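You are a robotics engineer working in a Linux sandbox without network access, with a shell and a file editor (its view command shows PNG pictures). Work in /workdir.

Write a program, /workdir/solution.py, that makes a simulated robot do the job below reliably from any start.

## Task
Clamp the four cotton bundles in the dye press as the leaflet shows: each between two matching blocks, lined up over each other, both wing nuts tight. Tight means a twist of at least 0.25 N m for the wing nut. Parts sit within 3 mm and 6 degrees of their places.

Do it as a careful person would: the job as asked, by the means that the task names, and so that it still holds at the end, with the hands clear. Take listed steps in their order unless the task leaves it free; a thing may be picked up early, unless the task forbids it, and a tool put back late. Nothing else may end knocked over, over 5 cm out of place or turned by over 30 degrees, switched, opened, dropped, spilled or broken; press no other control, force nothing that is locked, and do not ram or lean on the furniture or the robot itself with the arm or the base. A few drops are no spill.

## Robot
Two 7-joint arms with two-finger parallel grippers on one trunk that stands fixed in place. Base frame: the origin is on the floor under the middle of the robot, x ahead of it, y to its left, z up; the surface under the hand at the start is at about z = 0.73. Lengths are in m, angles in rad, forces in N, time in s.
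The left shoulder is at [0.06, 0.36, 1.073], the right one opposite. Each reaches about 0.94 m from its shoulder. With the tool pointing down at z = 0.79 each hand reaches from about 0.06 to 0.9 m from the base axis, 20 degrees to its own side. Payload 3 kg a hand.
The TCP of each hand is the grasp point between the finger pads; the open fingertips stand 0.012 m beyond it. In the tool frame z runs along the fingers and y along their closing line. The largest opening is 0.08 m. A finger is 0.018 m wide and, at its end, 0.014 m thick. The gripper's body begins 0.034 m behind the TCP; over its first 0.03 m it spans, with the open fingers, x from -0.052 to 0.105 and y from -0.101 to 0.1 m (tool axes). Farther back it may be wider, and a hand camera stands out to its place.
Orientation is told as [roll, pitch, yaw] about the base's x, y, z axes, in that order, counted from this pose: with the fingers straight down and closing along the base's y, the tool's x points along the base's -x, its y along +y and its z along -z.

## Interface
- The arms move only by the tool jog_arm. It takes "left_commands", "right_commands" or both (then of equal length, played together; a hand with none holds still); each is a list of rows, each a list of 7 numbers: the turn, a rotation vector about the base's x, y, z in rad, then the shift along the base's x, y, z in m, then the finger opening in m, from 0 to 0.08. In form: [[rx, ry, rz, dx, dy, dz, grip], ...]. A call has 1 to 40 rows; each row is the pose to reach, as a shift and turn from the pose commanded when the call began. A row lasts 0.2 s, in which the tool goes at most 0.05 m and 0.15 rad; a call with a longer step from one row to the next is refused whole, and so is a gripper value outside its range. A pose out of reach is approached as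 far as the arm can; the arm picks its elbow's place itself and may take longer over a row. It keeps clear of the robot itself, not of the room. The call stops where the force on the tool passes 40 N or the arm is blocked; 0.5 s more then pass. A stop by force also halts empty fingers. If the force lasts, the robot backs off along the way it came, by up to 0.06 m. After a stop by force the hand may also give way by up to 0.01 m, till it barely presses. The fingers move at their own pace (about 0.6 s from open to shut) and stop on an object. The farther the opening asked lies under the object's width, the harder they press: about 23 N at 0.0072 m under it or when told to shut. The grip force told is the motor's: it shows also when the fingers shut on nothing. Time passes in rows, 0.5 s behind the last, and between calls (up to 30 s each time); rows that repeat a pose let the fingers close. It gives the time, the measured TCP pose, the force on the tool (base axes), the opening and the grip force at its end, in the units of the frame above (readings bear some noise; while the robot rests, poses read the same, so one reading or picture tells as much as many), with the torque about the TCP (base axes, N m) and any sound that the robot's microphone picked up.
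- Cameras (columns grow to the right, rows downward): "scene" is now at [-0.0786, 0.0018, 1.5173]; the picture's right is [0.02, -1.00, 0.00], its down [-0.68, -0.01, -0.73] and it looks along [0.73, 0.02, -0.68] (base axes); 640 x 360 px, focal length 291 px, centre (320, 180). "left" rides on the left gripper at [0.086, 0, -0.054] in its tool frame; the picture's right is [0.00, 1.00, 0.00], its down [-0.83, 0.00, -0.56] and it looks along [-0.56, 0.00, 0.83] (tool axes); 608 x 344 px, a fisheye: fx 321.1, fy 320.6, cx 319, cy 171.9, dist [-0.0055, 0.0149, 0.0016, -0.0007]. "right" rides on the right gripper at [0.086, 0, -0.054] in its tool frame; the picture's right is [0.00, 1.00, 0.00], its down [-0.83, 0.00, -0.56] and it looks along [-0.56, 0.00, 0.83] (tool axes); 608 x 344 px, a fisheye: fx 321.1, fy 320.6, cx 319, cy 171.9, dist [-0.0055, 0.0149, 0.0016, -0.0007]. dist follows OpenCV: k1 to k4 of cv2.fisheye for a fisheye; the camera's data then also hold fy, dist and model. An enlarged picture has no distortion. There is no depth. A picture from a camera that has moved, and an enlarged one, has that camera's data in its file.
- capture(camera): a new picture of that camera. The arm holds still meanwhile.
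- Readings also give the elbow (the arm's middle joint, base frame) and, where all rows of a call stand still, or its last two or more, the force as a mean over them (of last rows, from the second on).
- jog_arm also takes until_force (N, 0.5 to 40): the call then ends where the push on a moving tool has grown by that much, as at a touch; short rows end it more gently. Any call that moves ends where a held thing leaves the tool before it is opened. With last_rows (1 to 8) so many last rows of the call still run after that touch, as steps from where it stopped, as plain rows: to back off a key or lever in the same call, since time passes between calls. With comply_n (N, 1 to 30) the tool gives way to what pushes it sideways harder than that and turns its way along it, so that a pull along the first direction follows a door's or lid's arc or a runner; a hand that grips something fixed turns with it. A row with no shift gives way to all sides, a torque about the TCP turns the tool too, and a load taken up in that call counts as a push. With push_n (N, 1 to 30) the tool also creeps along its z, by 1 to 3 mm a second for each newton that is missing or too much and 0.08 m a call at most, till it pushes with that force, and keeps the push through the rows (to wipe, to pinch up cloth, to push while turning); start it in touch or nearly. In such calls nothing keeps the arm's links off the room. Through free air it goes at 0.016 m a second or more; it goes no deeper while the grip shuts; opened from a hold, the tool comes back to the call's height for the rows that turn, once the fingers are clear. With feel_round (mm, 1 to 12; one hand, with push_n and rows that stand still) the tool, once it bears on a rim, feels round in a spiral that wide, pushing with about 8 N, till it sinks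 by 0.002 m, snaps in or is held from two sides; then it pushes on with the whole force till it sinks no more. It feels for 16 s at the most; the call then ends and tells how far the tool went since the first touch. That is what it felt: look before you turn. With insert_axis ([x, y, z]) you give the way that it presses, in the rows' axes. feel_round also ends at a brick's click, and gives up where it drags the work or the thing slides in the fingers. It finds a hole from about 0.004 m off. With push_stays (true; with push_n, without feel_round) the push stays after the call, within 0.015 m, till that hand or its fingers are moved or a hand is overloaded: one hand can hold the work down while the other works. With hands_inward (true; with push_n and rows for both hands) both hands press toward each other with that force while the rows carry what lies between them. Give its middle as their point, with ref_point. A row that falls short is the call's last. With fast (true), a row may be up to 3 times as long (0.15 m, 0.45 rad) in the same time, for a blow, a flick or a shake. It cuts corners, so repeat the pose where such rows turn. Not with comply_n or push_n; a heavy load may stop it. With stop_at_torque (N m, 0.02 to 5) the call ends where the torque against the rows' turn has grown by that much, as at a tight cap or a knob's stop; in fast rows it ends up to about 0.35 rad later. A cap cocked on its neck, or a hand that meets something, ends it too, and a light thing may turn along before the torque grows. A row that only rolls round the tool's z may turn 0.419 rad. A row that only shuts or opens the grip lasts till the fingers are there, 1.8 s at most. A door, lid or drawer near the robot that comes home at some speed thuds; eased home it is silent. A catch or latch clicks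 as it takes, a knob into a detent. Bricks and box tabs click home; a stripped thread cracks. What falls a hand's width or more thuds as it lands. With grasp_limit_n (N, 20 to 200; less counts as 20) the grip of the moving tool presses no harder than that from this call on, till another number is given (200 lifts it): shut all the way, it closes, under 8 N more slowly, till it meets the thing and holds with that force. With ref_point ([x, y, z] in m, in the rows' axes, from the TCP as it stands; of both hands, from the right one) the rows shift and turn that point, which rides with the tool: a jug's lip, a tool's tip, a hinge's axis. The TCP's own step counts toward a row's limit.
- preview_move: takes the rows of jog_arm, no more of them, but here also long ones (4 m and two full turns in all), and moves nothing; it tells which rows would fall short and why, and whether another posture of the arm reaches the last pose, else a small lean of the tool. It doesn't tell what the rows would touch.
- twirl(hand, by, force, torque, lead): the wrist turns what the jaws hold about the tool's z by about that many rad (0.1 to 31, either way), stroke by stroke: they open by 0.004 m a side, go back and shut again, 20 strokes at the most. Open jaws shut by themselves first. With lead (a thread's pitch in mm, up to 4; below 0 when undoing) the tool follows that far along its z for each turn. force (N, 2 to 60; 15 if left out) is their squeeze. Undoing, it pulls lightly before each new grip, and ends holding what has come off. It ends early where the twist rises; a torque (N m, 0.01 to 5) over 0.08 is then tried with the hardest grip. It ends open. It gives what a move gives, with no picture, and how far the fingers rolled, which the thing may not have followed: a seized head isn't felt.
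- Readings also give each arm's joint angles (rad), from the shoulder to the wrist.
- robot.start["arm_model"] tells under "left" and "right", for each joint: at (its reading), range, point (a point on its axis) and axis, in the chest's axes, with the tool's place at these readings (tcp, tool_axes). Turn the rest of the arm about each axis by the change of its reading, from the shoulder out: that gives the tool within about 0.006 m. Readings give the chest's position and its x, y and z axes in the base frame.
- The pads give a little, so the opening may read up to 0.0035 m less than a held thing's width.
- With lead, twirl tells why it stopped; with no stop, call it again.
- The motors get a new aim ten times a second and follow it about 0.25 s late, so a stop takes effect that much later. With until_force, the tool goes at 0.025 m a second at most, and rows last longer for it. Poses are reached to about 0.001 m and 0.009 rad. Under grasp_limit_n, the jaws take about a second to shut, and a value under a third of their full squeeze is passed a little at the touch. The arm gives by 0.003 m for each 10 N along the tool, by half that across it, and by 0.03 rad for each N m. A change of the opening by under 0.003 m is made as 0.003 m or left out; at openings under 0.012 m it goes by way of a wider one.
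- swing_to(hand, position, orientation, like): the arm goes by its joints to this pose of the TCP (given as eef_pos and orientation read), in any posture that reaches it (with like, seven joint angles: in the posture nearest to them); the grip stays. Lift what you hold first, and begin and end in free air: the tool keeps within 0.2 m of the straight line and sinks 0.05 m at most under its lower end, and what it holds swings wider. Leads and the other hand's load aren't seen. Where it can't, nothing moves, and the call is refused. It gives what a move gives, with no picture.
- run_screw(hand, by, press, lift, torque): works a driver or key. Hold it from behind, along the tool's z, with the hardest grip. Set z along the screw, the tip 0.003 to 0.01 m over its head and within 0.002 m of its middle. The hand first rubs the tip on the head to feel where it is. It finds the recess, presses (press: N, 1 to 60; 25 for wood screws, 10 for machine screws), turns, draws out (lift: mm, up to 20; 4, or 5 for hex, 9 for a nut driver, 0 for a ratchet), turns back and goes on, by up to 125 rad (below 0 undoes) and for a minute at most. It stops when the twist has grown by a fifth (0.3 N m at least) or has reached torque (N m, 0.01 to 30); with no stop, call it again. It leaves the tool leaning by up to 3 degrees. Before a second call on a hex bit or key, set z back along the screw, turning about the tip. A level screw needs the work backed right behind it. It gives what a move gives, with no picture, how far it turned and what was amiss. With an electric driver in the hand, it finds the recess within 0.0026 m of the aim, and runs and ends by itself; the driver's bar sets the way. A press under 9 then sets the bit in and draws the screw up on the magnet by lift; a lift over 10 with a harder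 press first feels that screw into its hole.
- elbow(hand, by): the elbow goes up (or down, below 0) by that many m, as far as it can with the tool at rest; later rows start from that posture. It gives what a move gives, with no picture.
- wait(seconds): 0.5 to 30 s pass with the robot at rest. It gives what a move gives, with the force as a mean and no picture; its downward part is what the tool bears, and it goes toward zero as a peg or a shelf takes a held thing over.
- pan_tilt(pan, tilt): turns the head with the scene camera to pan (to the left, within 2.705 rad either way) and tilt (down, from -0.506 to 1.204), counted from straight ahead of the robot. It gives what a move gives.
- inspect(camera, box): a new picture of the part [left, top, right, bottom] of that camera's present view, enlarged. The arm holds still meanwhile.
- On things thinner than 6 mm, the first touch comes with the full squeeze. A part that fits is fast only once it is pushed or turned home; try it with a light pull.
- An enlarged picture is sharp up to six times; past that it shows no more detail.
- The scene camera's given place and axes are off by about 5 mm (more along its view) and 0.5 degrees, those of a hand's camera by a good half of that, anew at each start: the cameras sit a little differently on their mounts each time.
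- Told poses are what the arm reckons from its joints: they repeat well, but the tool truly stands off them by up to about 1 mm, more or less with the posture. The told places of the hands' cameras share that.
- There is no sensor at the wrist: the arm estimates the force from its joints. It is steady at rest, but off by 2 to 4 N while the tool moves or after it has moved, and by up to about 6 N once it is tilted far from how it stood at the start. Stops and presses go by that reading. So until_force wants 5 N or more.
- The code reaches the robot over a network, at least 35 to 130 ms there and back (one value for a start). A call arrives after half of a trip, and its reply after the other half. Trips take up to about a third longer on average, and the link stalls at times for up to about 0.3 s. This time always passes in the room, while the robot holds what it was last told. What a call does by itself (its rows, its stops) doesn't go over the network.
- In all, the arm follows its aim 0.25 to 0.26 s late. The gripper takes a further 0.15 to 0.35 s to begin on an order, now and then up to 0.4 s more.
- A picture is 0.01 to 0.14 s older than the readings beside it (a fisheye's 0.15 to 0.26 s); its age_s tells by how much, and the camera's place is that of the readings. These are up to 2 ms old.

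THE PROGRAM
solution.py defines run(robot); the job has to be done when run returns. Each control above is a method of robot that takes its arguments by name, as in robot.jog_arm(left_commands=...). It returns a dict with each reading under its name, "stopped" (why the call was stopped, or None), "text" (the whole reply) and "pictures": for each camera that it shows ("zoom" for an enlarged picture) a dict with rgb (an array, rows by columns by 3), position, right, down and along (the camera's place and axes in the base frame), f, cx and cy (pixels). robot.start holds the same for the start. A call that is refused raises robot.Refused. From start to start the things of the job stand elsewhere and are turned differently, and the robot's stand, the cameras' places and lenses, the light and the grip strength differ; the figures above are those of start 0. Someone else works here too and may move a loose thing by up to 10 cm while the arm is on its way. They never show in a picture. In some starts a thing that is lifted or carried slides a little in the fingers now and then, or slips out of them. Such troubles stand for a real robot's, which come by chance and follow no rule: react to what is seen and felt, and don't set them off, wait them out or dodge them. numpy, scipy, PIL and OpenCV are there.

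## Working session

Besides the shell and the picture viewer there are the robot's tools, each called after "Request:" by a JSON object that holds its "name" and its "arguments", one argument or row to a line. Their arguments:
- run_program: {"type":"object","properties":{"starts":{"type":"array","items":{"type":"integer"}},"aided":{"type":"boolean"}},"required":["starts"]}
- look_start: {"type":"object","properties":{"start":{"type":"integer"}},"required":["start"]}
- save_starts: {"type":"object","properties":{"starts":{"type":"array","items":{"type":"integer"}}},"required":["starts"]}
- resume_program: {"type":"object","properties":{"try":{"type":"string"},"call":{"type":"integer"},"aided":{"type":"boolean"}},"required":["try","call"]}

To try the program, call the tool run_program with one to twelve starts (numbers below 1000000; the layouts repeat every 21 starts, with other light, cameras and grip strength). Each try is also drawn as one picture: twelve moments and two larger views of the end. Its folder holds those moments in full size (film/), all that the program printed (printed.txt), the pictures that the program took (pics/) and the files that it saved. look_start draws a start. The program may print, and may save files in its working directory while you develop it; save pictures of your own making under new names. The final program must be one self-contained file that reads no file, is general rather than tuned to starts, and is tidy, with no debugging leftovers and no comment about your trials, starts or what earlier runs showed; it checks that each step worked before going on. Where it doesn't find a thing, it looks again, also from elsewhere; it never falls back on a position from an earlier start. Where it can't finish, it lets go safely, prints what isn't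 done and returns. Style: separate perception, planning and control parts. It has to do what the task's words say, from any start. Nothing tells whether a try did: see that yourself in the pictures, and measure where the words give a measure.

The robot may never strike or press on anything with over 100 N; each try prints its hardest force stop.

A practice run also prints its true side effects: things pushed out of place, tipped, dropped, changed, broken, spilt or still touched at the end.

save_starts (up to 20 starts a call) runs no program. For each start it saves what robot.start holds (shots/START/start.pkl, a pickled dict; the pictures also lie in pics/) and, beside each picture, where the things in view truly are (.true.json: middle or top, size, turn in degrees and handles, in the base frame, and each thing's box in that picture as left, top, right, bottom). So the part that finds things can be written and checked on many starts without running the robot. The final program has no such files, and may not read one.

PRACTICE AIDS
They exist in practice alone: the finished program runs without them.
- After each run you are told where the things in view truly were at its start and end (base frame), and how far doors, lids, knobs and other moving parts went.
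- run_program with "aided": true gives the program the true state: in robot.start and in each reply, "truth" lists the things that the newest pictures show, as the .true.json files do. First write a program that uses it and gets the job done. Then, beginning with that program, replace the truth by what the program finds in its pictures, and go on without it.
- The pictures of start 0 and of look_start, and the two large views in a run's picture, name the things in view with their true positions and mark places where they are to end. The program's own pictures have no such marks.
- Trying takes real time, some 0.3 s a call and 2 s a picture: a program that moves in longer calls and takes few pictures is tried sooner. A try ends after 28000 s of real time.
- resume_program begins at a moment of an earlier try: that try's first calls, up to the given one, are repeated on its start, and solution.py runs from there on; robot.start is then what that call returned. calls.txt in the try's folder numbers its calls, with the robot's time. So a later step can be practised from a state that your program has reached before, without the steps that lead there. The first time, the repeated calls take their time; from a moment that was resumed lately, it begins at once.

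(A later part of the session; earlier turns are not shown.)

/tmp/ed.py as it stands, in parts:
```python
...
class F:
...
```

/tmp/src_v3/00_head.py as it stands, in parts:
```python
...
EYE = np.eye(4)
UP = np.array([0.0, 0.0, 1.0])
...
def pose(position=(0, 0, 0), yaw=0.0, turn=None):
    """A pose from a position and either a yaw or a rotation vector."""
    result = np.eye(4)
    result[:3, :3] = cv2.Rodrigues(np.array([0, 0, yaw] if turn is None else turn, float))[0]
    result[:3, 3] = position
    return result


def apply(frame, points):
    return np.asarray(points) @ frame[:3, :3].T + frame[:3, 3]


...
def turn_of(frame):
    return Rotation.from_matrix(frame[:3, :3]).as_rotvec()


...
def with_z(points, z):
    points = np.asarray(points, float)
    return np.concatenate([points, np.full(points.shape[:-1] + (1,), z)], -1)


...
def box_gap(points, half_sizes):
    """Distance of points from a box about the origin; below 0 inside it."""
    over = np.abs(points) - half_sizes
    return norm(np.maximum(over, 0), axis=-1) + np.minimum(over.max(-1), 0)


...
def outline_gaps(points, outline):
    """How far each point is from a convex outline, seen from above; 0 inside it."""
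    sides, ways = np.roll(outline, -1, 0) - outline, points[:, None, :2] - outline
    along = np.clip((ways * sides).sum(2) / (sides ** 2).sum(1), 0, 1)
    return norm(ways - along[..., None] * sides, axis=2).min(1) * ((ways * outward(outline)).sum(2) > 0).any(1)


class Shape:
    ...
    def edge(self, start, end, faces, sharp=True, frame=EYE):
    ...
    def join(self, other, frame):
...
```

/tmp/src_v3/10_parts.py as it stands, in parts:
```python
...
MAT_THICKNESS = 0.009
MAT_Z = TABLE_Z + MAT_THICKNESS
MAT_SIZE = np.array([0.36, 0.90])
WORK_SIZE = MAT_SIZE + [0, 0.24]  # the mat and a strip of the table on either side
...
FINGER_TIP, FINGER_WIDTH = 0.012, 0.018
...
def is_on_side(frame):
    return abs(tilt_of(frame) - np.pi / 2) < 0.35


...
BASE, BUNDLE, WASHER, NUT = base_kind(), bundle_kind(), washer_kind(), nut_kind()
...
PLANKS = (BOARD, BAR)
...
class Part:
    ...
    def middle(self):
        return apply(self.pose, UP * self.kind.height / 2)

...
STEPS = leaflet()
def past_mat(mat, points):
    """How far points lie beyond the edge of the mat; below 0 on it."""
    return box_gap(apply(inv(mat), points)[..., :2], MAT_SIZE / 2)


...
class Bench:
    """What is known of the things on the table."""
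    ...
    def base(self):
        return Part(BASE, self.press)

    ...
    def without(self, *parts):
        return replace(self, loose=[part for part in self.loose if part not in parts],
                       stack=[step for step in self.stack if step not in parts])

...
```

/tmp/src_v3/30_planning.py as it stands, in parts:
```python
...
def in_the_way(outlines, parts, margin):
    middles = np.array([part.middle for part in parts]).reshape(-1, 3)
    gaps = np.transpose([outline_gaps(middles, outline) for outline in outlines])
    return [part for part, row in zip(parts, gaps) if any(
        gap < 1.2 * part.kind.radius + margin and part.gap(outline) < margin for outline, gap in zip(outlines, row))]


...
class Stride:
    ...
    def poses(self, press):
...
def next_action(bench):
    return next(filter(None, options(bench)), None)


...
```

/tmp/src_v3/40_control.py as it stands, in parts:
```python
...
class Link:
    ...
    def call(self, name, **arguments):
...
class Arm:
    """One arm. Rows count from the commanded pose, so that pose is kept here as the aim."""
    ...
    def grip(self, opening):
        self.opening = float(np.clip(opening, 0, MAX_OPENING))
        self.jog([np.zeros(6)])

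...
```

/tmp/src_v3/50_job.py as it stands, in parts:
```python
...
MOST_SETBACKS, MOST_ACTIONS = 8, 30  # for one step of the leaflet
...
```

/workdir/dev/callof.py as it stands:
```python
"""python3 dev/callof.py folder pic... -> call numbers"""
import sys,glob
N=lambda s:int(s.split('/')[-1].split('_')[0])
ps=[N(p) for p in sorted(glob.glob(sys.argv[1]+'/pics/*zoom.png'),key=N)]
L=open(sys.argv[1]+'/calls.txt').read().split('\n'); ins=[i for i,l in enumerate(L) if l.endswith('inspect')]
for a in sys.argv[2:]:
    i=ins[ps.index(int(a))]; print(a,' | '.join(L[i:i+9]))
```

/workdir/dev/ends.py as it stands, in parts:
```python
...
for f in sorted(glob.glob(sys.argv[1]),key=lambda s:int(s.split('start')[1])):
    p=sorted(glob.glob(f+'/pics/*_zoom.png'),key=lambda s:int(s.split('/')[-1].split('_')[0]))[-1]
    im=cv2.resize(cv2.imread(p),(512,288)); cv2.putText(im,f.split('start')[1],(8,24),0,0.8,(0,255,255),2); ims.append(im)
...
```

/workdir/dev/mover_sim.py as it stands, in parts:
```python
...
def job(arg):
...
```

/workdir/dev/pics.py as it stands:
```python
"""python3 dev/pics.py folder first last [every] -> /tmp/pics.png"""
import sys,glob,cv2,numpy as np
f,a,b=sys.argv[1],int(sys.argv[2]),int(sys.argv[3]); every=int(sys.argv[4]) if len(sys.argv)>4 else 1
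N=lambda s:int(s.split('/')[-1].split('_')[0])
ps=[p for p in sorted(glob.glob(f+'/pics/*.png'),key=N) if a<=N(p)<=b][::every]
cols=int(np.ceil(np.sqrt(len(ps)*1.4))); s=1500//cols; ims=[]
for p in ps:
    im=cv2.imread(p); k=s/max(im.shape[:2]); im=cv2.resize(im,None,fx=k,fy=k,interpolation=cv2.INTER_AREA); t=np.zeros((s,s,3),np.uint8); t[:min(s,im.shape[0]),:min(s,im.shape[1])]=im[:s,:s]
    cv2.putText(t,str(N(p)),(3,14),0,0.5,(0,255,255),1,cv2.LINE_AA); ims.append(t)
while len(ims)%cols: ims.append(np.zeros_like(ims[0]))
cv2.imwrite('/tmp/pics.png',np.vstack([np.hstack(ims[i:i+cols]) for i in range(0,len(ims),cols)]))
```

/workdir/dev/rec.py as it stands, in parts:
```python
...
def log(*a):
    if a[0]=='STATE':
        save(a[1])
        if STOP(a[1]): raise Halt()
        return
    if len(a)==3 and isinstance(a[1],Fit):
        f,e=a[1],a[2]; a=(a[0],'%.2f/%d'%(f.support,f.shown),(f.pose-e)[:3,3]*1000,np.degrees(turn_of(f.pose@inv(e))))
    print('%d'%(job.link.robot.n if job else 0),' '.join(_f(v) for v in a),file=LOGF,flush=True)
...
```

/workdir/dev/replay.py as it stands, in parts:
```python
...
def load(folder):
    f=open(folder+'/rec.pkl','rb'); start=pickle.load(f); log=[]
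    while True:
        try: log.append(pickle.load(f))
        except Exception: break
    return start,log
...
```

View /tmp/pics.png

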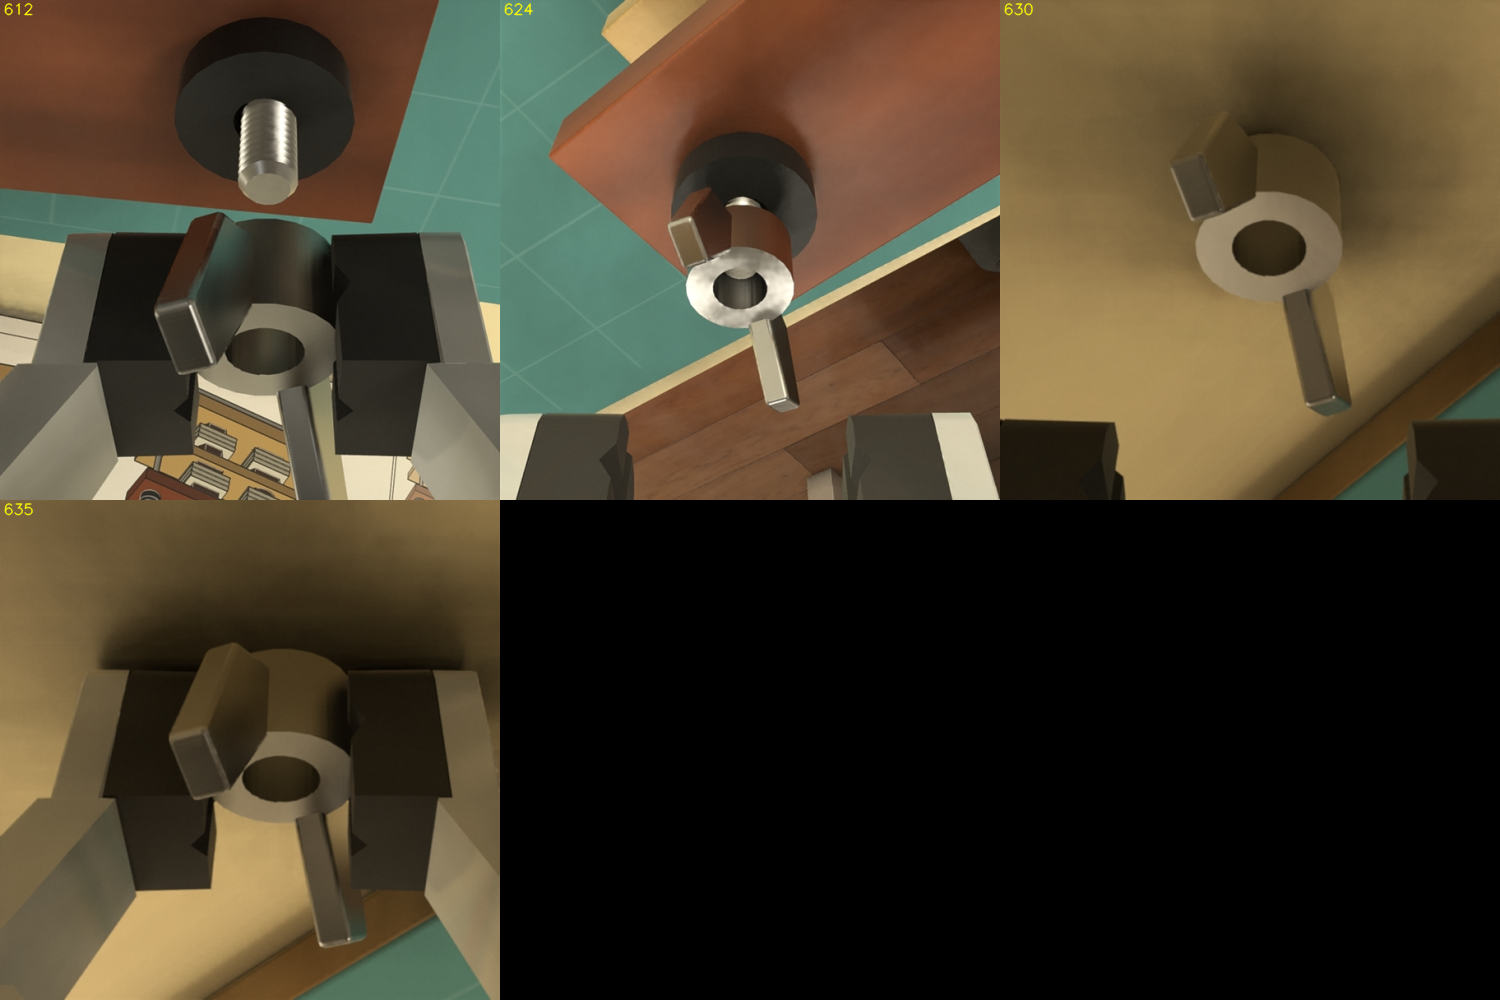

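```bash
cd /workdir && python3 dev/pics.py runs/082_start1008 647 668 && python3 -c "
import cv2; im=cv2.imread('/tmp/pics.png'); cv2.imwrite('/tmp/pics.png',cv2.resize(im,None,fx=0.8,fy=0.8,interpolation=cv2.INTER_AREA))"; awk '{print $1, $2, $4}' runs/082_start1008/calls.txt | sed -n 600,625p | tr '\n' ';'; sed -n 255,330p src/20_perception.py; sed -n 1,95p src/10_parts.py
```

```text
600 924.5 inspect;601 925.4 inspect;602 929.1 jog_arm;603 929.9 swing_to;604 930.0 inspect;605 930.1 inspect;606 940.6 jog_arm;607 941.8 wait;608 941.8 inspect;609 942.6 inspect;610 946.4 jog_arm;611 947.2 swing_to;612 947.2 inspect;613 947.4 inspect;614 954.0 jog_arm;615 955.2 wait;616 955.2 inspect;617 955.9 inspect;618 960.2 jog_arm;619 961.8 swing_to;620 961.8 inspect;621 962.0 inspect;622 968.6 jog_arm;623 969.7 wait;624 969.8 inspect;625 970.6 inspect;    for outline, floor, height in ledges:
        overs = ((spot[:2] - outline) * outward(outline)).sum(1)
        hinge = np.cross(UP, with_z(outward(outline)[overs.argmax()], 0))
        if overs.max() < 0.008:
            yield pose(UP * (floor + height))
        for past in (0.15 * reach, 0.6 * reach) if -0.014 < overs.max() < reach + 0.006 else ():
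            tilt = np.arcsin(min(0.8, height / (reach + past)))
            yield pose(UP * (floor + reach * np.sin(tilt)), turn=tilt * hinge)


def attitudes(kind, axis=0.0):
    """The ways in which a part may lie on a level, each at all its yaws; a long part lies along the axis."""
    if kind.radius > 0.1:
        return [swivelled(EYE, axis + np.add.outer((0, np.pi)[:3 - kind.folds], np.arange(-2, 3) * 0.02).ravel())]
    ways = [swivelled(EYE, [0] if kind.shape.is_round else np.arange(0, 2 * np.pi / kind.folds - 0.01, np.pi / 18))]
    if kind.lying is not None:
        ways += [[pose(yaw=yaw) @ kind.lying @ pose(yaw=roll) for yaw in np.arange(30) * np.pi / 15]
                 for roll in (NUT_ROLLS if kind is NUT else [0])]
    if kind is NUT:
        ways.append([pose(yaw=yaw) @ ON_WINGS for yaw in np.arange(30) * np.pi / 15])
    return ways


def propped(kind):
    """The poses of a part that leans on something in any way, with its lowest point at the origin's level."""
    turns = np.arange(12) * np.pi / 6
    for tilt, yaw, spin in grid(turns[1:7], turns, turns[:max(1, 12 // kind.folds)]):
        part = Part(kind, pose(yaw=yaw) @ pose(turn=(tilt, 0, 0)) @ pose(yaw=spin))
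        yield pose(-with_z(part.middle[:2], part.bottom)) @ part.pose


@dataclass
class Blob:
    middle: np.ndarray
    radius: float  # of the largest disc that it holds
    length: float  # of its core
    axis: float
    is_behind: bool  # the mat


class Clutter:
    """A map, on and around the mat, of what a view shows to be neither mat nor table."""

    CELL = 0.001
    LOW, HIGH = -WORK_SIZE / 2, WORK_SIZE / 2 + [0.08, 0]

    def __init__(self, view, mat):
        self.view, self.mat = view, mat
        axes = [np.arange(low, high, self.CELL) for low, high in zip(self.LOW, self.HIGH)]
        local = grid(*axes).reshape(len(axes[0]), -1, 2)
        points = apply(mat, with_z(local, 0))
        tint = tints(sample(view.rgb, view.project(points)))
        outside, shown = box_gap(local, MAT_SIZE / 2), view.shows(points)
        on_mat, on_table = shown & (outside < -0.003), shown & (outside > 0.012)
        green = np.median(tint[on_mat], axis=0)
        self.mask = (on_mat & ((tint[..., 0] > green[0] + 0.27) | (tint[..., 2] < green[2] - 1))).astype(np.uint8)
        if on_table.any():
            change = tint - np.median(tint[on_table], axis=0)
            self.mask |= on_table & ((norm(change[..., :2], axis=-1) > 0.12) | (change[..., 2] < -0.9))
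        self.mask |= ~(on_mat | on_table) & cv2.morphologyEx(self.mask, cv2.MORPH_CLOSE, np.ones((19, 19), np.uint8))
        self.mask = cv2.morphologyEx(self.mask, cv2.MORPH_CLOSE, np.ones((3, 3), np.uint8))
        _, labels, stats, _ = cv2.connectedComponentsWithStats(1 - self.mask, connectivity=4)
        self.mask[(stats[:, cv2.CC_STAT_AREA] * self.CELL ** 2 < 0.002)[labels]] = 1
        self.whole = self.mask.copy()
        self.judged = on_mat
        for body in view.hiders:
            self.erase(body, 0.012)

    def cells(self, points):
        local = apply(inv(self.mat), self.view.along_rays(points, MAT_Z))[..., :2]
        return np.clip((local - self.LOW) / self.CELL, -9999, 9999)[..., ::-1].round().astype(np.int32)

    def silhouette(self, body):
        shape, frame = body
        image = np.zeros_like(self.mask)
        for corners in shape.corners:
# ======================================================================================
# Models of the parts and of the hand
# ======================================================================================

TABLE_Z = 0.73
MAT_THICKNESS = 0.009
MAT_Z = TABLE_Z + MAT_THICKNESS
MAT_SIZE = np.array([0.36, 0.90])
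WORK_SIZE = MAT_SIZE + [0, 0.24]  # the mat and a strip of the table on either side

BASE_SIZE = np.array([0.26, 0.09])
BASE_TOP = 0.026
ROD_X, ROD_TOP, ROD_RADIUS = 0.108, 0.157, 0.004
POCKET_X, POCKET_DEPTH, POCKET_PLAY = 0.042, 0.005, 0.0008
THREAD_PITCH = 0.00125
HUB_HEIGHT, HUB_RADIUS = 0.011, 0.0085
HUB_FLAT = np.pi / 8  # the fingers settle on a nut's hub at this angle off square to its wings
WING = np.array([[0.007, 0.0019], [0.0158, 0.0051], [0.0208, 0.019], [0.015, 0.0218], [0.0075, 0.0109]])
WING_TIP = WING[2]
ON_SIDE = pose(turn=(np.pi / 2, 0, 0))
NUT_ROLLS = (0, -0.29, 0.29)  # a nut on its side may roll till a wing touches down
ON_WINGS = pose((0, 0.009, 0.013), turn=(2.12, 0, 0))  # a nut may also rest on both wing tips and its hub's rim

HANDS = ("left", "right")
SIDE = {"left": 1, "right": -1}
FINGER_TIP, FINGER_WIDTH = 0.012, 0.018
MAX_OPENING = 0.08
CAMERA_AT = np.array([0.086, 0.0, -0.054])


@dataclass(eq=False)
class Grip:
    tool: np.ndarray  # the tool's pose in the part's frame
    width: float
    is_firm: bool = True  # good enough to fit the part into the press, not just to move it


@dataclass(eq=False)
class Kind:
    name: str
    shape: Shape
    outline: np.ndarray
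    height: float
    folds: int  # in how many turns about its axis it looks the same
    grips: list
    lying: np.ndarray = None  # its pose when it lies on its side
    tipping: np.ndarray = None  # a pose from which it tips upright when it is let go

    @property
    def radius(self):
        return norm(self.outline, axis=1).max()

    def turns(self):
        return [pose(yaw=2 * np.pi * k / self.folds) for k in range(self.folds)]


def top_grips(width, tips_at, yaws=(0,), aside=0.0, back=0.0):
    """Grips from above, at yaw 0 across the part's y, the fingertips that far over its underside."""
    return [Grip(pose((0, aside, tips_at + FINGER_TIP), yaw) @ DOWN @ pose((-back, 0, 0)), width) for yaw in yaws]


def leaning(grips):
    """The same grips leant about their closing line, to reach farther or past an obstacle."""
    def leant(tool, lean):
        height = 0.0007 + FINGER_TIP * np.cos(lean) + FINGER_WIDTH / 2 * np.sin(abs(lean))
        return at_height(tool @ pose(turn=(0, lean, 0)) @ pose((0, 0, -0.007)), height)

    return [Grip(leant(grip.tool, lean), grip.width, False) for grip in grips for lean in (-0.38, 0.38, 0.58)]


def side_grips(width, spot, axis_height, yaws=(np.pi / 2, -np.pi / 2)):
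    """Grips on a part that lies on its side, at that spot of its axis; at yaw 0 they close along it."""
    return [Grip(pose(UP * spot) @ inv(ON_SIDE) @ grip.tool, width, False)
            for grip in top_grips(width, 0.0003 - axis_height, yaws)]


def on_edge(foot, lean, height):
    """The pose of a part that leans over the edge of its foot."""
    return pose((0, -foot, height), turn=(lean, 0, 0)) @ pose((0, foot, 0))


def is_on_side(frame):
    return abs(tilt_of(frame) - np.pi / 2) < 0.35


def is_on_wings(part):
    return part.kind is NUT and tilt_of(part.pose) > np.pi / 2 and not is_on_side(part.pose)


def unrolled(frame):
    """A part that lies on its side, turned till its x is level, and its axis too unless that dips much."""
    if not is_on_side(frame):
        return frame
    frame = frame @ pose(yaw=wrap(-np.arctan2(frame[2, 0], frame[2, 1]), np.pi))
    return frame @ pose(turn=(np.clip(frame[2, 2] / frame[2, 1], -0.1, 0.1), 0, 0))
```

View /tmp/pics.png

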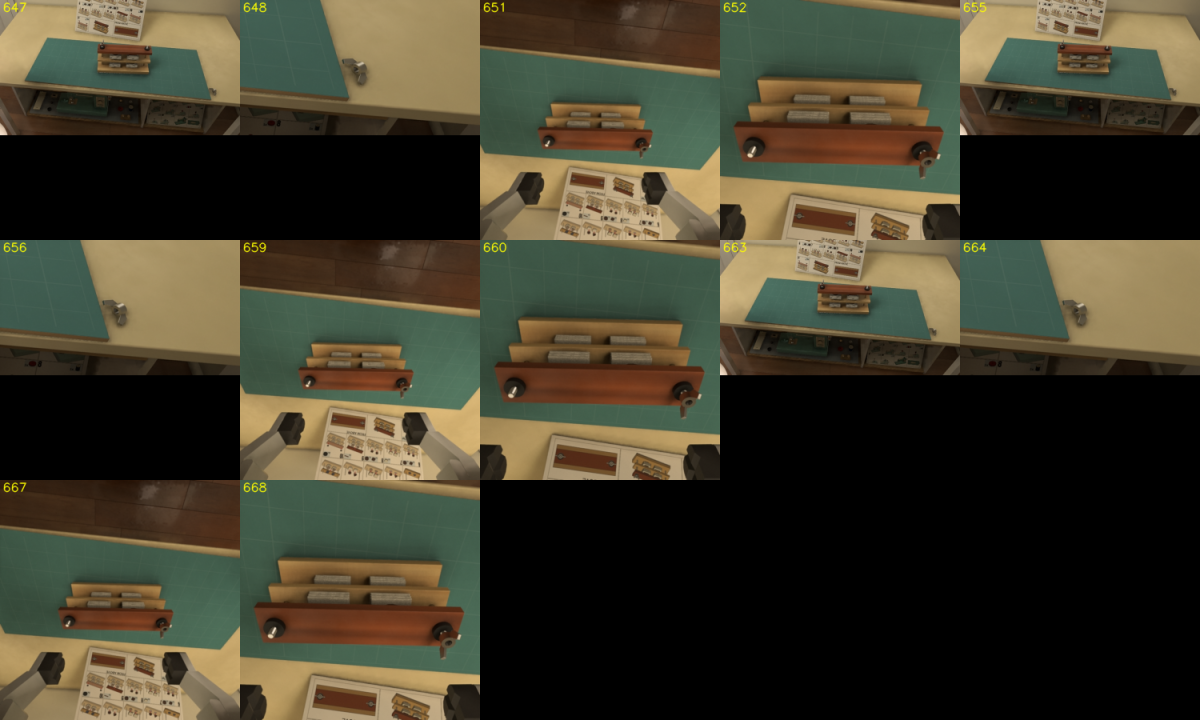

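```bash
cd /workdir && ls runs/082_start1014/pics/*.png | xargs -n1 basename | sed 's/_zoom.png//' | sed -n 40,80p | tr '\n' ' '; python3 dev/pics.py runs/082_start1014 158 215 && python3 -c "
import cv2; im=cv2.imread('/tmp/pics.png'); cv2.imwrite('/tmp/pics.png',cv2.resize(im,None,fx=1,fy=1,interpolation=cv2.INTER_AREA))"; sed -n 236,255p src/20_perception.py
```

```text
172 173 176 177 180 186 195 196 199 202 205 211 214 220 221 226 235 236 239 242 245 251 254 259 260 266 274 275 279 282 285 290 293 299 300 305 314 315 318 321 324     return best


def greenness(view, mat):
    """A grey picture of how much greener than the table things are: the mat's top has the only long edges in it."""
    around = apply(mat, MAT.points * [1.15, 1.05, 1])
    table = np.median(sample(view.rgb, view.project(around[None])), axis=(0, 1))
    return np.dstack([3 * np.maximum(0, view.rgb[..., 1] * table[0] / table[1] - view.rgb[..., 0])] * 3)


def resting_poses(kind, spot, bench):
    """The heights and tilts that a part may have about a spot: on the table, on a ledge or across its edge."""
    reach = min(kind.radius, 0.03)
    if past_mat(bench.mat, spot) > reach - 0.012:
        yield pose(UP * TABLE_Z)
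    ledges = [(apply(bench.mat, with_z(rectangle(*MAT_SIZE), 0))[:, :2], TABLE_Z, MAT_THICKNESS)]
    if bench.press is not None:
        ledges += [(part.footprint, MAT_Z, part.kind.height)
                   for part in [bench.base, *bench.loose] if part.kind is not NUT]
    for outline, floor, height in ledges:
```

View /tmp/pics.png

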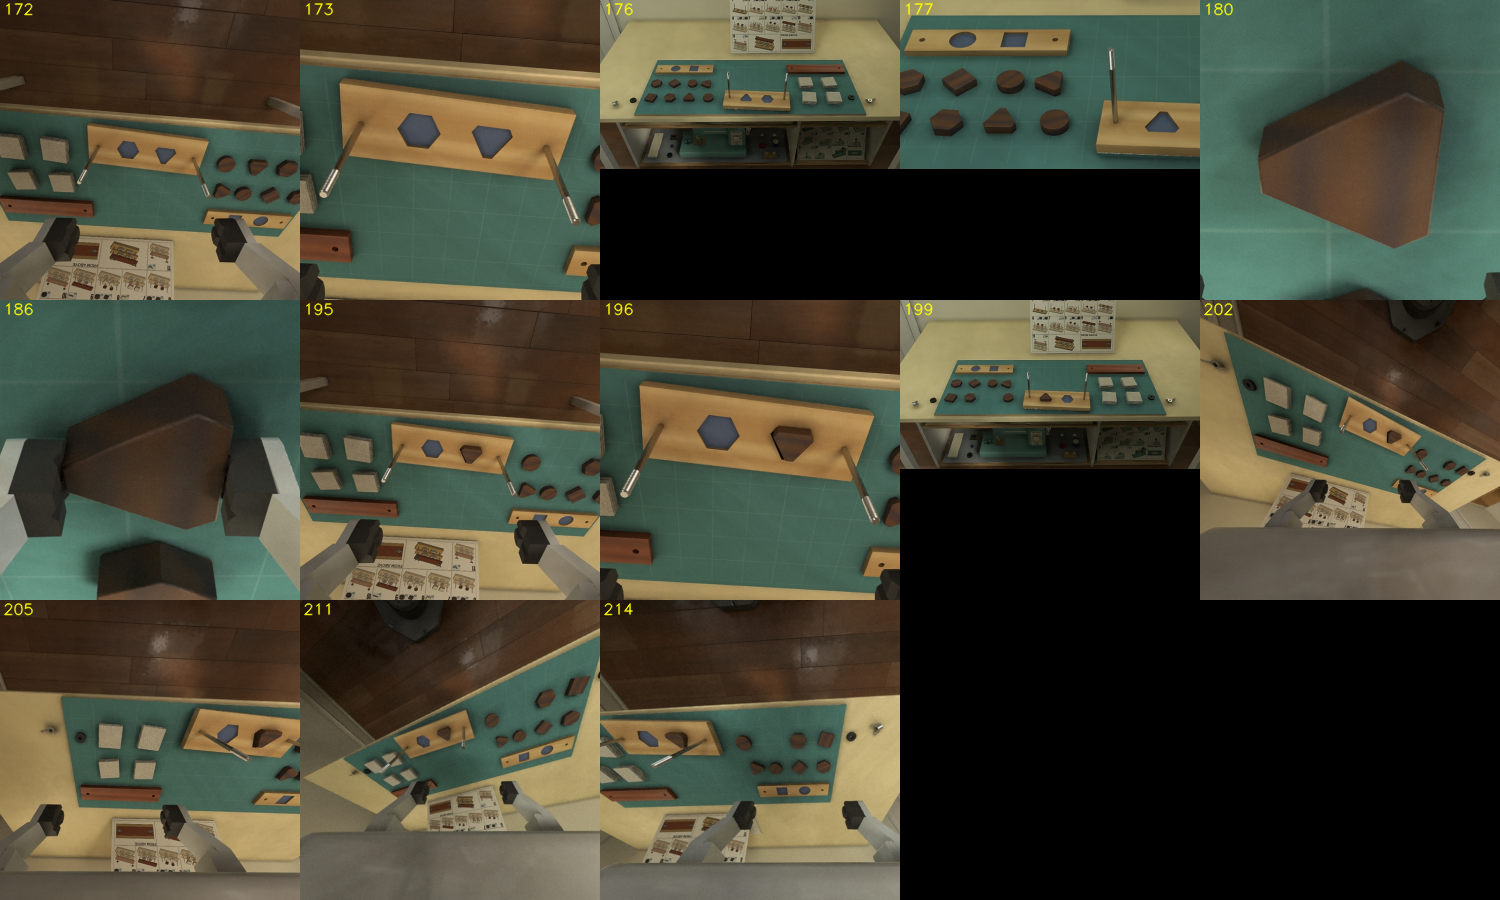

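```bash
cd /workdir && python3 - <<'EOF'
import cv2,numpy as np
ims=[cv2.resize(cv2.imread(f'runs/082_start1014/pics/{n}_zoom.png'),(400,400),interpolation=cv2.INTER_AREA) for n in (221,226,266,305)]
cv2.imwrite('/tmp/pics.png',np.hstack(ims))
EOF
python3 dev/callof.py runs/082_start1014 186 221 226
```

```text
186 157 309.3 s inspect | 158 310.8 s jog_arm | 159 314.5 s jog_arm | 160 315.6 s wait | 161 320.2 s jog_arm | 162 321.5 s swing_to | 163 325.3 s jog_arm | 164 326.4 s wait | 165 326.5 s inspect
221 189 363.0 s inspect | 190 368.1 s jog_arm | 191 369.0 s swing_to | 192 374.0 s jog_arm | 193 375.2 s wait | 194 375.2 s inspect | 195 376.5 s jog_arm | 196 378.1 s jog_arm | 197 379.3 s wait
226 194 375.2 s inspect | 195 376.5 s jog_arm | 196 378.1 s jog_arm | 197 379.3 s wait | 198 384.1 s jog_arm | 199 385.4 s swing_to | 200 389.2 s jog_arm | 201 390.4 s wait | 202 390.5 s inspect
```

View /tmp/pics.png

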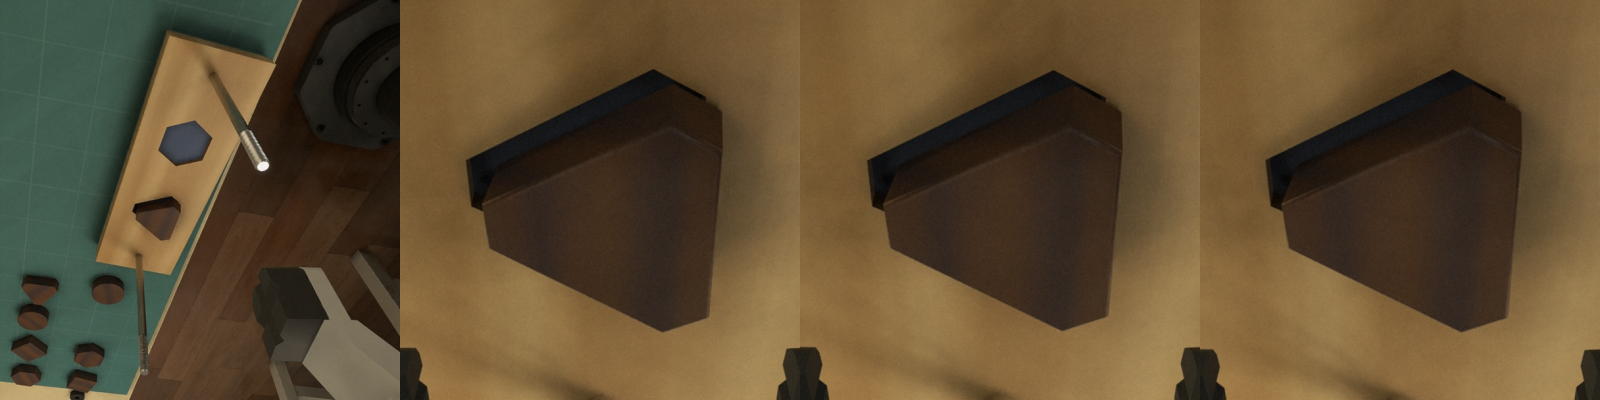

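```bash
cd /workdir && cat > /tmp/t5.py <<'EOF'
import re,glob,pickle,numpy as np,os
for f in sorted(glob.glob('runs/0[4-8]*/log.txt')):
    L=open(f).read().split('\n'); act=''; ev=[]
    for l in L:
        if ' ACTION ' in l: act=l
        if 'TROUBLE' in l and ('held thing' in l or 'slipped' in l): ev.append((int(l.split()[0]),act,'OUT' if 'held' in l else 'slid'))
    if not ev or not os.path.exists(f[:-7]+'rec.pkl'): continue
    g=open(f[:-7]+'rec.pkl','rb'); pickle.load(g); R=[]
    while True:
        try: r=pickle.load(g)
        except Exception: break
        if not isinstance(r[2],str): r[2]['pictures']=None
        R.append(r)
    for n,act,k in ev:
        h='left' if ' left ' in act else 'right'; m=n-1
        while m>0 and not (R[m][0]=='jog_arm' and len(R[m][1].get(h+'_commands',[]))==1 and R[m][1][h+'_commands'][0][6]==0): m-=1
        a,b=R[m][2],R[n-1][2]; d=np.array(b[h+'_eef_pos'])-a[h+'_eef_pos']
        print(f[5:-8],k,' '.join(act.split()[2:6]),'calls',n-1-m,'dt %.1f'%(b['time_s']-a['time_s']),'up %.0f aside %.0f'%(d[2]*1000,np.linalg.norm(d[:2])*1000),re.findall(r'row \d+',str(b.get('stopped')))[:1],len(R[n-1][1].get(h+'_commands',[])))
EOF
python3 /tmp/t5.py
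```

```text
062_start42 OUT MOUNT 14 washer left calls 4 dt 4.5 up 175 aside 40 ['row 5'] 12
062_start65 OUT MOVE wing nut right calls 8 dt 6.7 up 19 aside 44 ['row 1'] 8
062_start67 OUT MOUNT 15 washer right calls 3 dt 2.9 up 39 aside 1 ['row 4'] 4
062_start67 OUT MOUNT 15 washer right calls 4 dt 4.1 up 174 aside 4 ['row 5'] 9
062_start72 OUT MOUNT 14 washer left calls 3 dt 2.7 up 40 aside 1 ['row 4'] 4
062_start72 OUT MOVE wing nut right calls 4 dt 4.5 up 80 aside 5 ['row 4'] 33
068_start93 OUT MOUNT 0 triangle block calls 4 dt 4.7 up 181 aside 69 ['row 6'] 14
069_start105 OUT MOVE washer right g0 calls 3 dt 2.6 up 40 aside 1 ['row 4'] 4
069_start106 OUT MOUNT 1 hexagon block calls 4 dt 4.8 up 181 aside 145 ['row 8'] 17
069_start106 OUT MOUNT 13 clamp bar calls 3 dt 2.8 up 40 aside 1 ['row 4'] 4
069_start114 OUT MOUNT 6 middle board calls 4 dt 5.0 up 175 aside 130 ['row 7'] 13
069_start115 OUT MOUNT 4 triangle block calls 4 dt 4.4 up 134 aside 44 ['row 5'] 13
070_start110 OUT MOUNT 16 wing nut calls 4 dt 4.5 up 174 aside 6 ['row 4'] 10
070_start112 OUT MOUNT 9 cotton bundle calls 4 dt 4.8 up 183 aside 1 ['row 4'] 16
070_start112 OUT MOVE wing nut right calls 4 dt 6.8 up 79 aside 6 ['row 14'] 33
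070_start117 OUT MOVE wing nut right calls 4 dt 4.0 up 100 aside 0 ['row 4'] 31
070_start118 OUT MOUNT 6 middle board calls 4 dt 4.3 up 128 aside 0 ['row 3'] 15
070_start118 OUT MOUNT 8 square block calls 4 dt 4.3 up 170 aside 0 ['row 4'] 16Traceback (most recent call last):
  File "/tmp/t5.py", line 17, in <module>
    a,b=R[m][2],R[n-1][2]; d=np.array(b[h+'_eef_pos'])-a[h+'_eef_pos']
                                      ~^^^^^^^^^^^^^^
KeyError: 'right_eef_pos'
```

```bash
cd /workdir && grep -n -A4 "^def past_mat\|^def box_gap\|^def freedom" src/*.py | cut -c1-150; grep -n "^[A-Z_, ]* = " src/20_perception.py | cut -c1-170; cat > /tmp/e6.py <<'EOF'
from ed import F
with F('50') as f:
    f('''        if norm((arm.tool - tool)[:3, 3]) > 0.003:
            bench.snags.append(tool)
''','''        bite = FINGER_TIP - apply(inv(arm.tool) @ part.pose, UP * kind.height)[2]
        if norm((arm.tool - tool)[:3, 3]) > 0.003 and (kind is NUT or is_on_side(part.pose) or bite < 0.006):
            bench.snags.append(tool)
            bench.loose.append(part)
''')
with F('30') as f:
    f('''    """Spots clear of the outlines taken; first those that are near, roomy and away from the table's edge."""''',
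      '''    """Spots clear of the outlines taken; first those that are near, roomy and away from any edge."""''')
    f('''40 * np.maximum(0, 0.03 - room)
''','''40 * np.maximum(0, 0.03 - room) + 5 * np.maximum(0, 0.065 - to_step)
''')
    f('''    spots = apply(bench.mat, local)
    room''','''    spots, to_step = apply(bench.mat, local), np.abs(np.abs(local[:, 1]) - MAT_SIZE[1] / 2)
    room''')
    f('''    """The straight ways on which a part can slide to open mat that is in reach."""
    spot = with_z(part.middle[:2], MAT_Z + FINGER_TIP)
''','''    """The straight ways on which a part can slide to open ground in reach; beside the mat they lead away from it."""
    spot, is_on_mat = with_z(part.middle[:2], MAT_Z + FINGER_TIP), part.bottom > MAT_Z - MAT_THICKNESS / 2
''')
    f('''        gaps, past = outline_gaps(spots, bench.base.footprint), past_mat(bench.mat, spots)
''','''        gaps, off_mat = outline_gaps(spots, bench.base.footprint), past_mat(bench.mat, spots)
        past = off_mat if is_on_mat else box_gap(apply(inv(bench.mat), spots)[:, :2], WORK_SIZE / 2)
''')
    f('''                and not in_the_way([swept], bench.without(part).loose, 0.003)):''','''                and (is_on_mat or off_mat[end] > off_mat[0] + 0.02)
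                and not in_the_way([swept], bench.without(part).loose, 0.003)):''')
    f('''    """The shortest sweep to open mat of a small part that touches the mat."""
    return (part.kind not in PLANKS and abs(part.bottom - MAT_Z) < 0.005
''','''    """The shortest sweep to open ground of a small part that lies low, but stands out over the mat's level."""
    return (part.kind not in PLANKS and part.bottom < MAT_Z + 0.004 < part.top
''')
EOF
PYTHONPATH=dev python3 /tmp/e6.py; cat > dev/t_drop.py <<'EOF'
# fault injection: the fingers open a little at a random row of a carry
DROP_P=0.4; MOST_SETBACKS=7; RNG=None; DROPS=[0]
_print=print
def print(*a,**k):
    if not str(a[0]).startswith('Looking'): _print(*a,**k)
_follow=Arm.follow
def follow(s,poses,**o):
    global RNG
    if RNG is None: RNG=np.random.default_rng(int(s.link.robot.start['pictures']['scene']['rgb'].sum())%99991)
    L=s.load
    if L is None or o: return _follow(s,poses,**o)
    if not hasattr(L,'fuse'):
        n=len(job.bench.stack); p=DROP_P*(1.4 if L.kind in (NUT,WASHER) else 1)*(DROPS[1:].count(n)<2)
        L.fuse=999 if RNG.random()>p else int(RNG.integers(1,8)) if RNG.random()<0.65 else int(RNG.integers(8,19))
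    if L.fuse>=len(poses):
        L.fuse-=len(poses); return _follow(s,poses)
    k,start=L.fuse,s.aim; part=(poses+[poses[-1]]*4)[:k+4]; w=min(0.08,s.width+0.007); L.fuse=999
    if norm(turn_of(part[-1]@inv(start)))>2.9: return _follow(s,poses)
    rows=[[*map(float,np.r_[turn_of(f@inv(start)),f[:3,3]-start[:3,3]]),w if i>=k else 0] for i,f in enumerate(part)]
    st=s.link.call('jog_arm',**{s.hand+'_commands':rows})['stopped']; s.aim=s.tool if st else part[-1]
    DROPS.append(len(job.bench.stack)); log('DROP',L.kind.name,np.round(part[k][:3,3]*1000),'in press',np.round(apply(inv(job.bench.press),part[k][:3,3])*1000))
    s.grip(0)
    return 'injected drop'
Arm.follow=follow
_main=main
def main(robot):
    try: _main(robot)
    finally: print('drops',len(DROPS)-1)
EOF
./build.sh dev/t_drop.py; cat > /tmp/t6.py <<'EOF'
import sys; sys.path.insert(0,'dev')
from mover_sim import *
def case(seed):
    rng=np.random.default_rng(seed); press=pose((0.72,0,MAT_Z),-np.pi/2); mat=pose((0.76,0.01,MAT_Z)); st=[17,17,15,12,10][seed%5]; k=STEPS[st].kind
    b=Bench(mat,press,list(STEPS[:st]),[]); s=rng.choice([-1,1])
    p=Part(k,mat@pose((rng.uniform(-.16,0),s*0.45,-MAT_THICKNESS),rng.uniform(-3.14,3.14))@(NUT.lying if k is NUT and seed%5==0 else EYE))
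    p.pose=pose((0,s*(rng.uniform(0,0.008)-past_mat(mat,with_z(p.footprint,0)).min()),0))@p.pose; b.loose.append(p); o=[]
    while len(b.stack)==st and len(o)<8:
        a=next_action(b)
        if a is None: o.append('STUCK'); break
        o.append(act(b,a))
    return k.name[:3]+':'+''.join(o)
print(*Pool(2).map(case,range(60)))
EOF
python3 /tmp/t6.py
```

```text
src/00_head.py:132:def box_gap(points, half_sizes):
src/00_head.py-133-    """Distance of points from a box about the origin; below 0 inside it."""
src/00_head.py-134-    over = np.abs(points) - half_sizes
src/00_head.py-135-    return norm(np.maximum(over, 0), axis=-1) + np.minimum(over.max(-1), 0)
src/00_head.py-136-
--
src/10_parts.py:237:def past_mat(mat, points):
src/10_parts.py-238-    """How far points lie beyond the edge of the mat; below 0 on it."""
src/10_parts.py-239-    return box_gap(apply(inv(mat), points)[..., :2], MAT_SIZE / 2)
src/10_parts.py-240-
src/10_parts.py-241-
--
src/20_perception.py:187:def freedom(frame):
src/20_perception.py-188-    """The spread of the pose of a part that rests like that."""
src/20_perception.py-189-    return RESTING if tilt_of(frame) < 0.01 else LYING if is_on_side(frame) else UNSURE
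src/20_perception.py-190-
src/20_perception.py-191-
177:RESTING = (0.005, 0.005, 0, 0, 0, 0.2)
178:STEADY = (0.0005, 0.0005, 0.0003, 0, 0, 0.001)
179:PUSHED = (0.001, 0.001, 0.0003, 0, 0, 0.01)
180:LYING = (0.005, 0.005, 0, 0.1, 0.1, 0.2)
181:ASKEW = (0.005, 0.005, 0.0001, 0.01, 0.01, 0.2)
182:UNSURE = (0.005, 0.005, 0.003, 0.1, 0.1, 0.2)
183:ON_THREAD = (0.0002, 0.0002, 0.005, 0.02, 0.02, 0.2)
184:UNCALIBRATED = (0.01, 0.01, 0.005, 0.01, 0.01, 0.05)
298:    CELL = 0.001
299:    LOW, HIGH = -WORK_SIZE / 2, WORK_SIZE / 2 + [0.08, 0]
win:SWEEP(win)R win:R was:(was)R squ:L cot:L win:SWEEP(win)R win:(win)R was:(was)R squ:L cot:R win:SWEEP(win)(win)R win:(win)R was:(was)R squ:L cot:R win:SWEEP(win)R win:(win)R was:(was)R squ:L cot:L win:SWEEP(win)R win:R was:(was)R squ:SWEEPR cot:R win:(win)(win)R win:(win)R was:R squ:L cot:L win:SWEEP(win)R win:(win)R was:(was)R squ:(squ)L cot:R win:SWEEP(win)R win:(win)R was:R squ:R cot:L win:SWEEP(win)R win:(win)R was:R squ:L cot:L win:(win)(win)(win)R win:(win)R was:R squ:R cot:R win:SWEEP(win)R win:R was:(was)R squ:L cot:R win:(win)(win)R win:(win)R was:R squ:L cot:L
```

```bash
cd /workdir && ls && cat build.sh && cat dev/t_drop.py && cat dev/t_fresh.py && wc -l src/*.py && diff <(cat /tmp/src_v3/*.py) <(cat src/*.py)
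```

```text
build.sh
dev
pics
runs
shots
solution.py
src
start0
#!/bin/bash
cd /workdir
if [ -n "$1" ]; then cat src/*.py dev/rec.py "$@" > solution.py; else cat src/*.py | grep -v '^ *log(' > solution.py; fi
python3 -c "import solution"
# fault injection: the fingers open a little at a random row of a carry
DROP_P=0.4; MOST_SETBACKS=7; RNG=None; DROPS=[0]
_print=print
def print(*a,**k):
    if not str(a[0]).startswith('Looking'): _print(*a,**k)
_follow=Arm.follow
def follow(s,poses,**o):
    global RNG
    if RNG is None: RNG=np.random.default_rng(int(s.link.robot.start['pictures']['scene']['rgb'].sum())%99991)
    L=s.load
    if L is None or o: return _follow(s,poses,**o)
    if not hasattr(L,'fuse'):
        n=len(job.bench.stack); p=DROP_P*(1.4 if L.kind in (NUT,WASHER) else 1)*(DROPS[1:].count(n)<2)
        L.fuse=999 if RNG.random()>p else int(RNG.integers(1,8)) if RNG.random()<0.65 else int(RNG.integers(8,19))
    if L.fuse>=len(poses):
        L.fuse-=len(poses); return _follow(s,poses)
    k,start=L.fuse,s.aim; part=(poses+[poses[-1]]*4)[:k+4]; w=min(0.08,s.width+0.007); L.fuse=999
    if norm(turn_of(part[-1]@inv(start)))>2.9: return _follow(s,poses)
    rows=[[*map(float,np.r_[turn_of(f@inv(start)),f[:3,3]-start[:3,3]]),w if i>=k else 0] for i,f in enumerate(part)]
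    st=s.link.call('jog_arm',**{s.hand+'_commands':rows})['stopped']; s.aim=s.tool if st else part[-1]
    DROPS.append(len(job.bench.stack)); log('DROP',L.kind.name,np.round(part[k][:3,3]*1000),'in press',np.round(apply(inv(job.bench.press),part[k][:3,3])*1000))
    s.grip(0)
    return 'injected drop'
Arm.follow=follow
_main=main
def main(robot):
    try: _main(robot)
    finally: print('drops',len(DROPS)-1)
MOST_SETBACKS=3
_main=main
def main(robot):
    r=dict(robot.wait(seconds=0.6)); r['pictures']={c:robot.capture(camera=c)['pictures'][c] for c in ('scene','left','right')}
    robot.start={**robot.start,**r}
    _main(robot)
   236 src/00_head.py
   354 src/10_parts.py
   692 src/20_perception.py
   700 src/30_planning.py
   181 src/40_control.py
   445 src/50_job.py
  2608 total
1546c1546
<     """Spots clear of the outlines taken; first those that are near, roomy and away from the table's edge."""
---
>     """Spots clear of the outlines taken; first those that are near, roomy and away from any edge."""
1551c1551
<     spots = apply(bench.mat, local)
---
>     spots, to_step = apply(bench.mat, local), np.abs(np.abs(local[:, 1]) - MAT_SIZE[1] / 2)
1553c1553
<     costs = (norm(spots - part.middle, axis=1) + 40 * np.maximum(0, 0.03 - room)
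---
>     costs = (norm(spots - part.middle, axis=1) + 40 * np.maximum(0, 0.03 - room) + 5 * np.maximum(0, 0.065 - to_step)
1706,1707c1706,1707
<     """The straight ways on which a part can slide to open mat that is in reach."""
<     spot = with_z(part.middle[:2], MAT_Z + FINGER_TIP)
---
>     """The straight ways on which a part can slide to open ground in reach; beside the mat they lead away from it."""
>     spot, is_on_mat = with_z(part.middle[:2], MAT_Z + FINGER_TIP), part.bottom > MAT_Z - MAT_THICKNESS / 2
1710c1710,1711
<         gaps, past = outline_gaps(spots, bench.base.footprint), past_mat(bench.mat, spots)
---
>         gaps, off_mat = outline_gaps(spots, bench.base.footprint), past_mat(bench.mat, spots)
>         past = off_mat if is_on_mat else box_gap(apply(inv(bench.mat), spots)[:, :2], WORK_SIZE / 2)
1715a1717
>                 and (is_on_mat or off_mat[end] > off_mat[0] + 0.02)
1736,1737c1738,1739
<     """The shortest sweep to open mat of a small part that touches the mat."""
<     return (part.kind not in PLANKS and abs(part.bottom - MAT_Z) < 0.005
---
>     """The shortest sweep to open ground of a small part that lies low, but stands out over the mat's level."""
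>     return (part.kind not in PLANKS and part.bottom < MAT_Z + 0.004 < part.top
2293c2295,2296
<         if norm((arm.tool - tool)[:3, 3]) > 0.003:
---
>         bite = FINGER_TIP - apply(inv(arm.tool) @ part.pose, UP * kind.height)[2]
>         if norm((arm.tool - tool)[:3, 3]) > 0.003 and (kind is NUT or is_on_side(part.pose) or bite < 0.006):
2294a2298
>             bench.loose.append(part)
```

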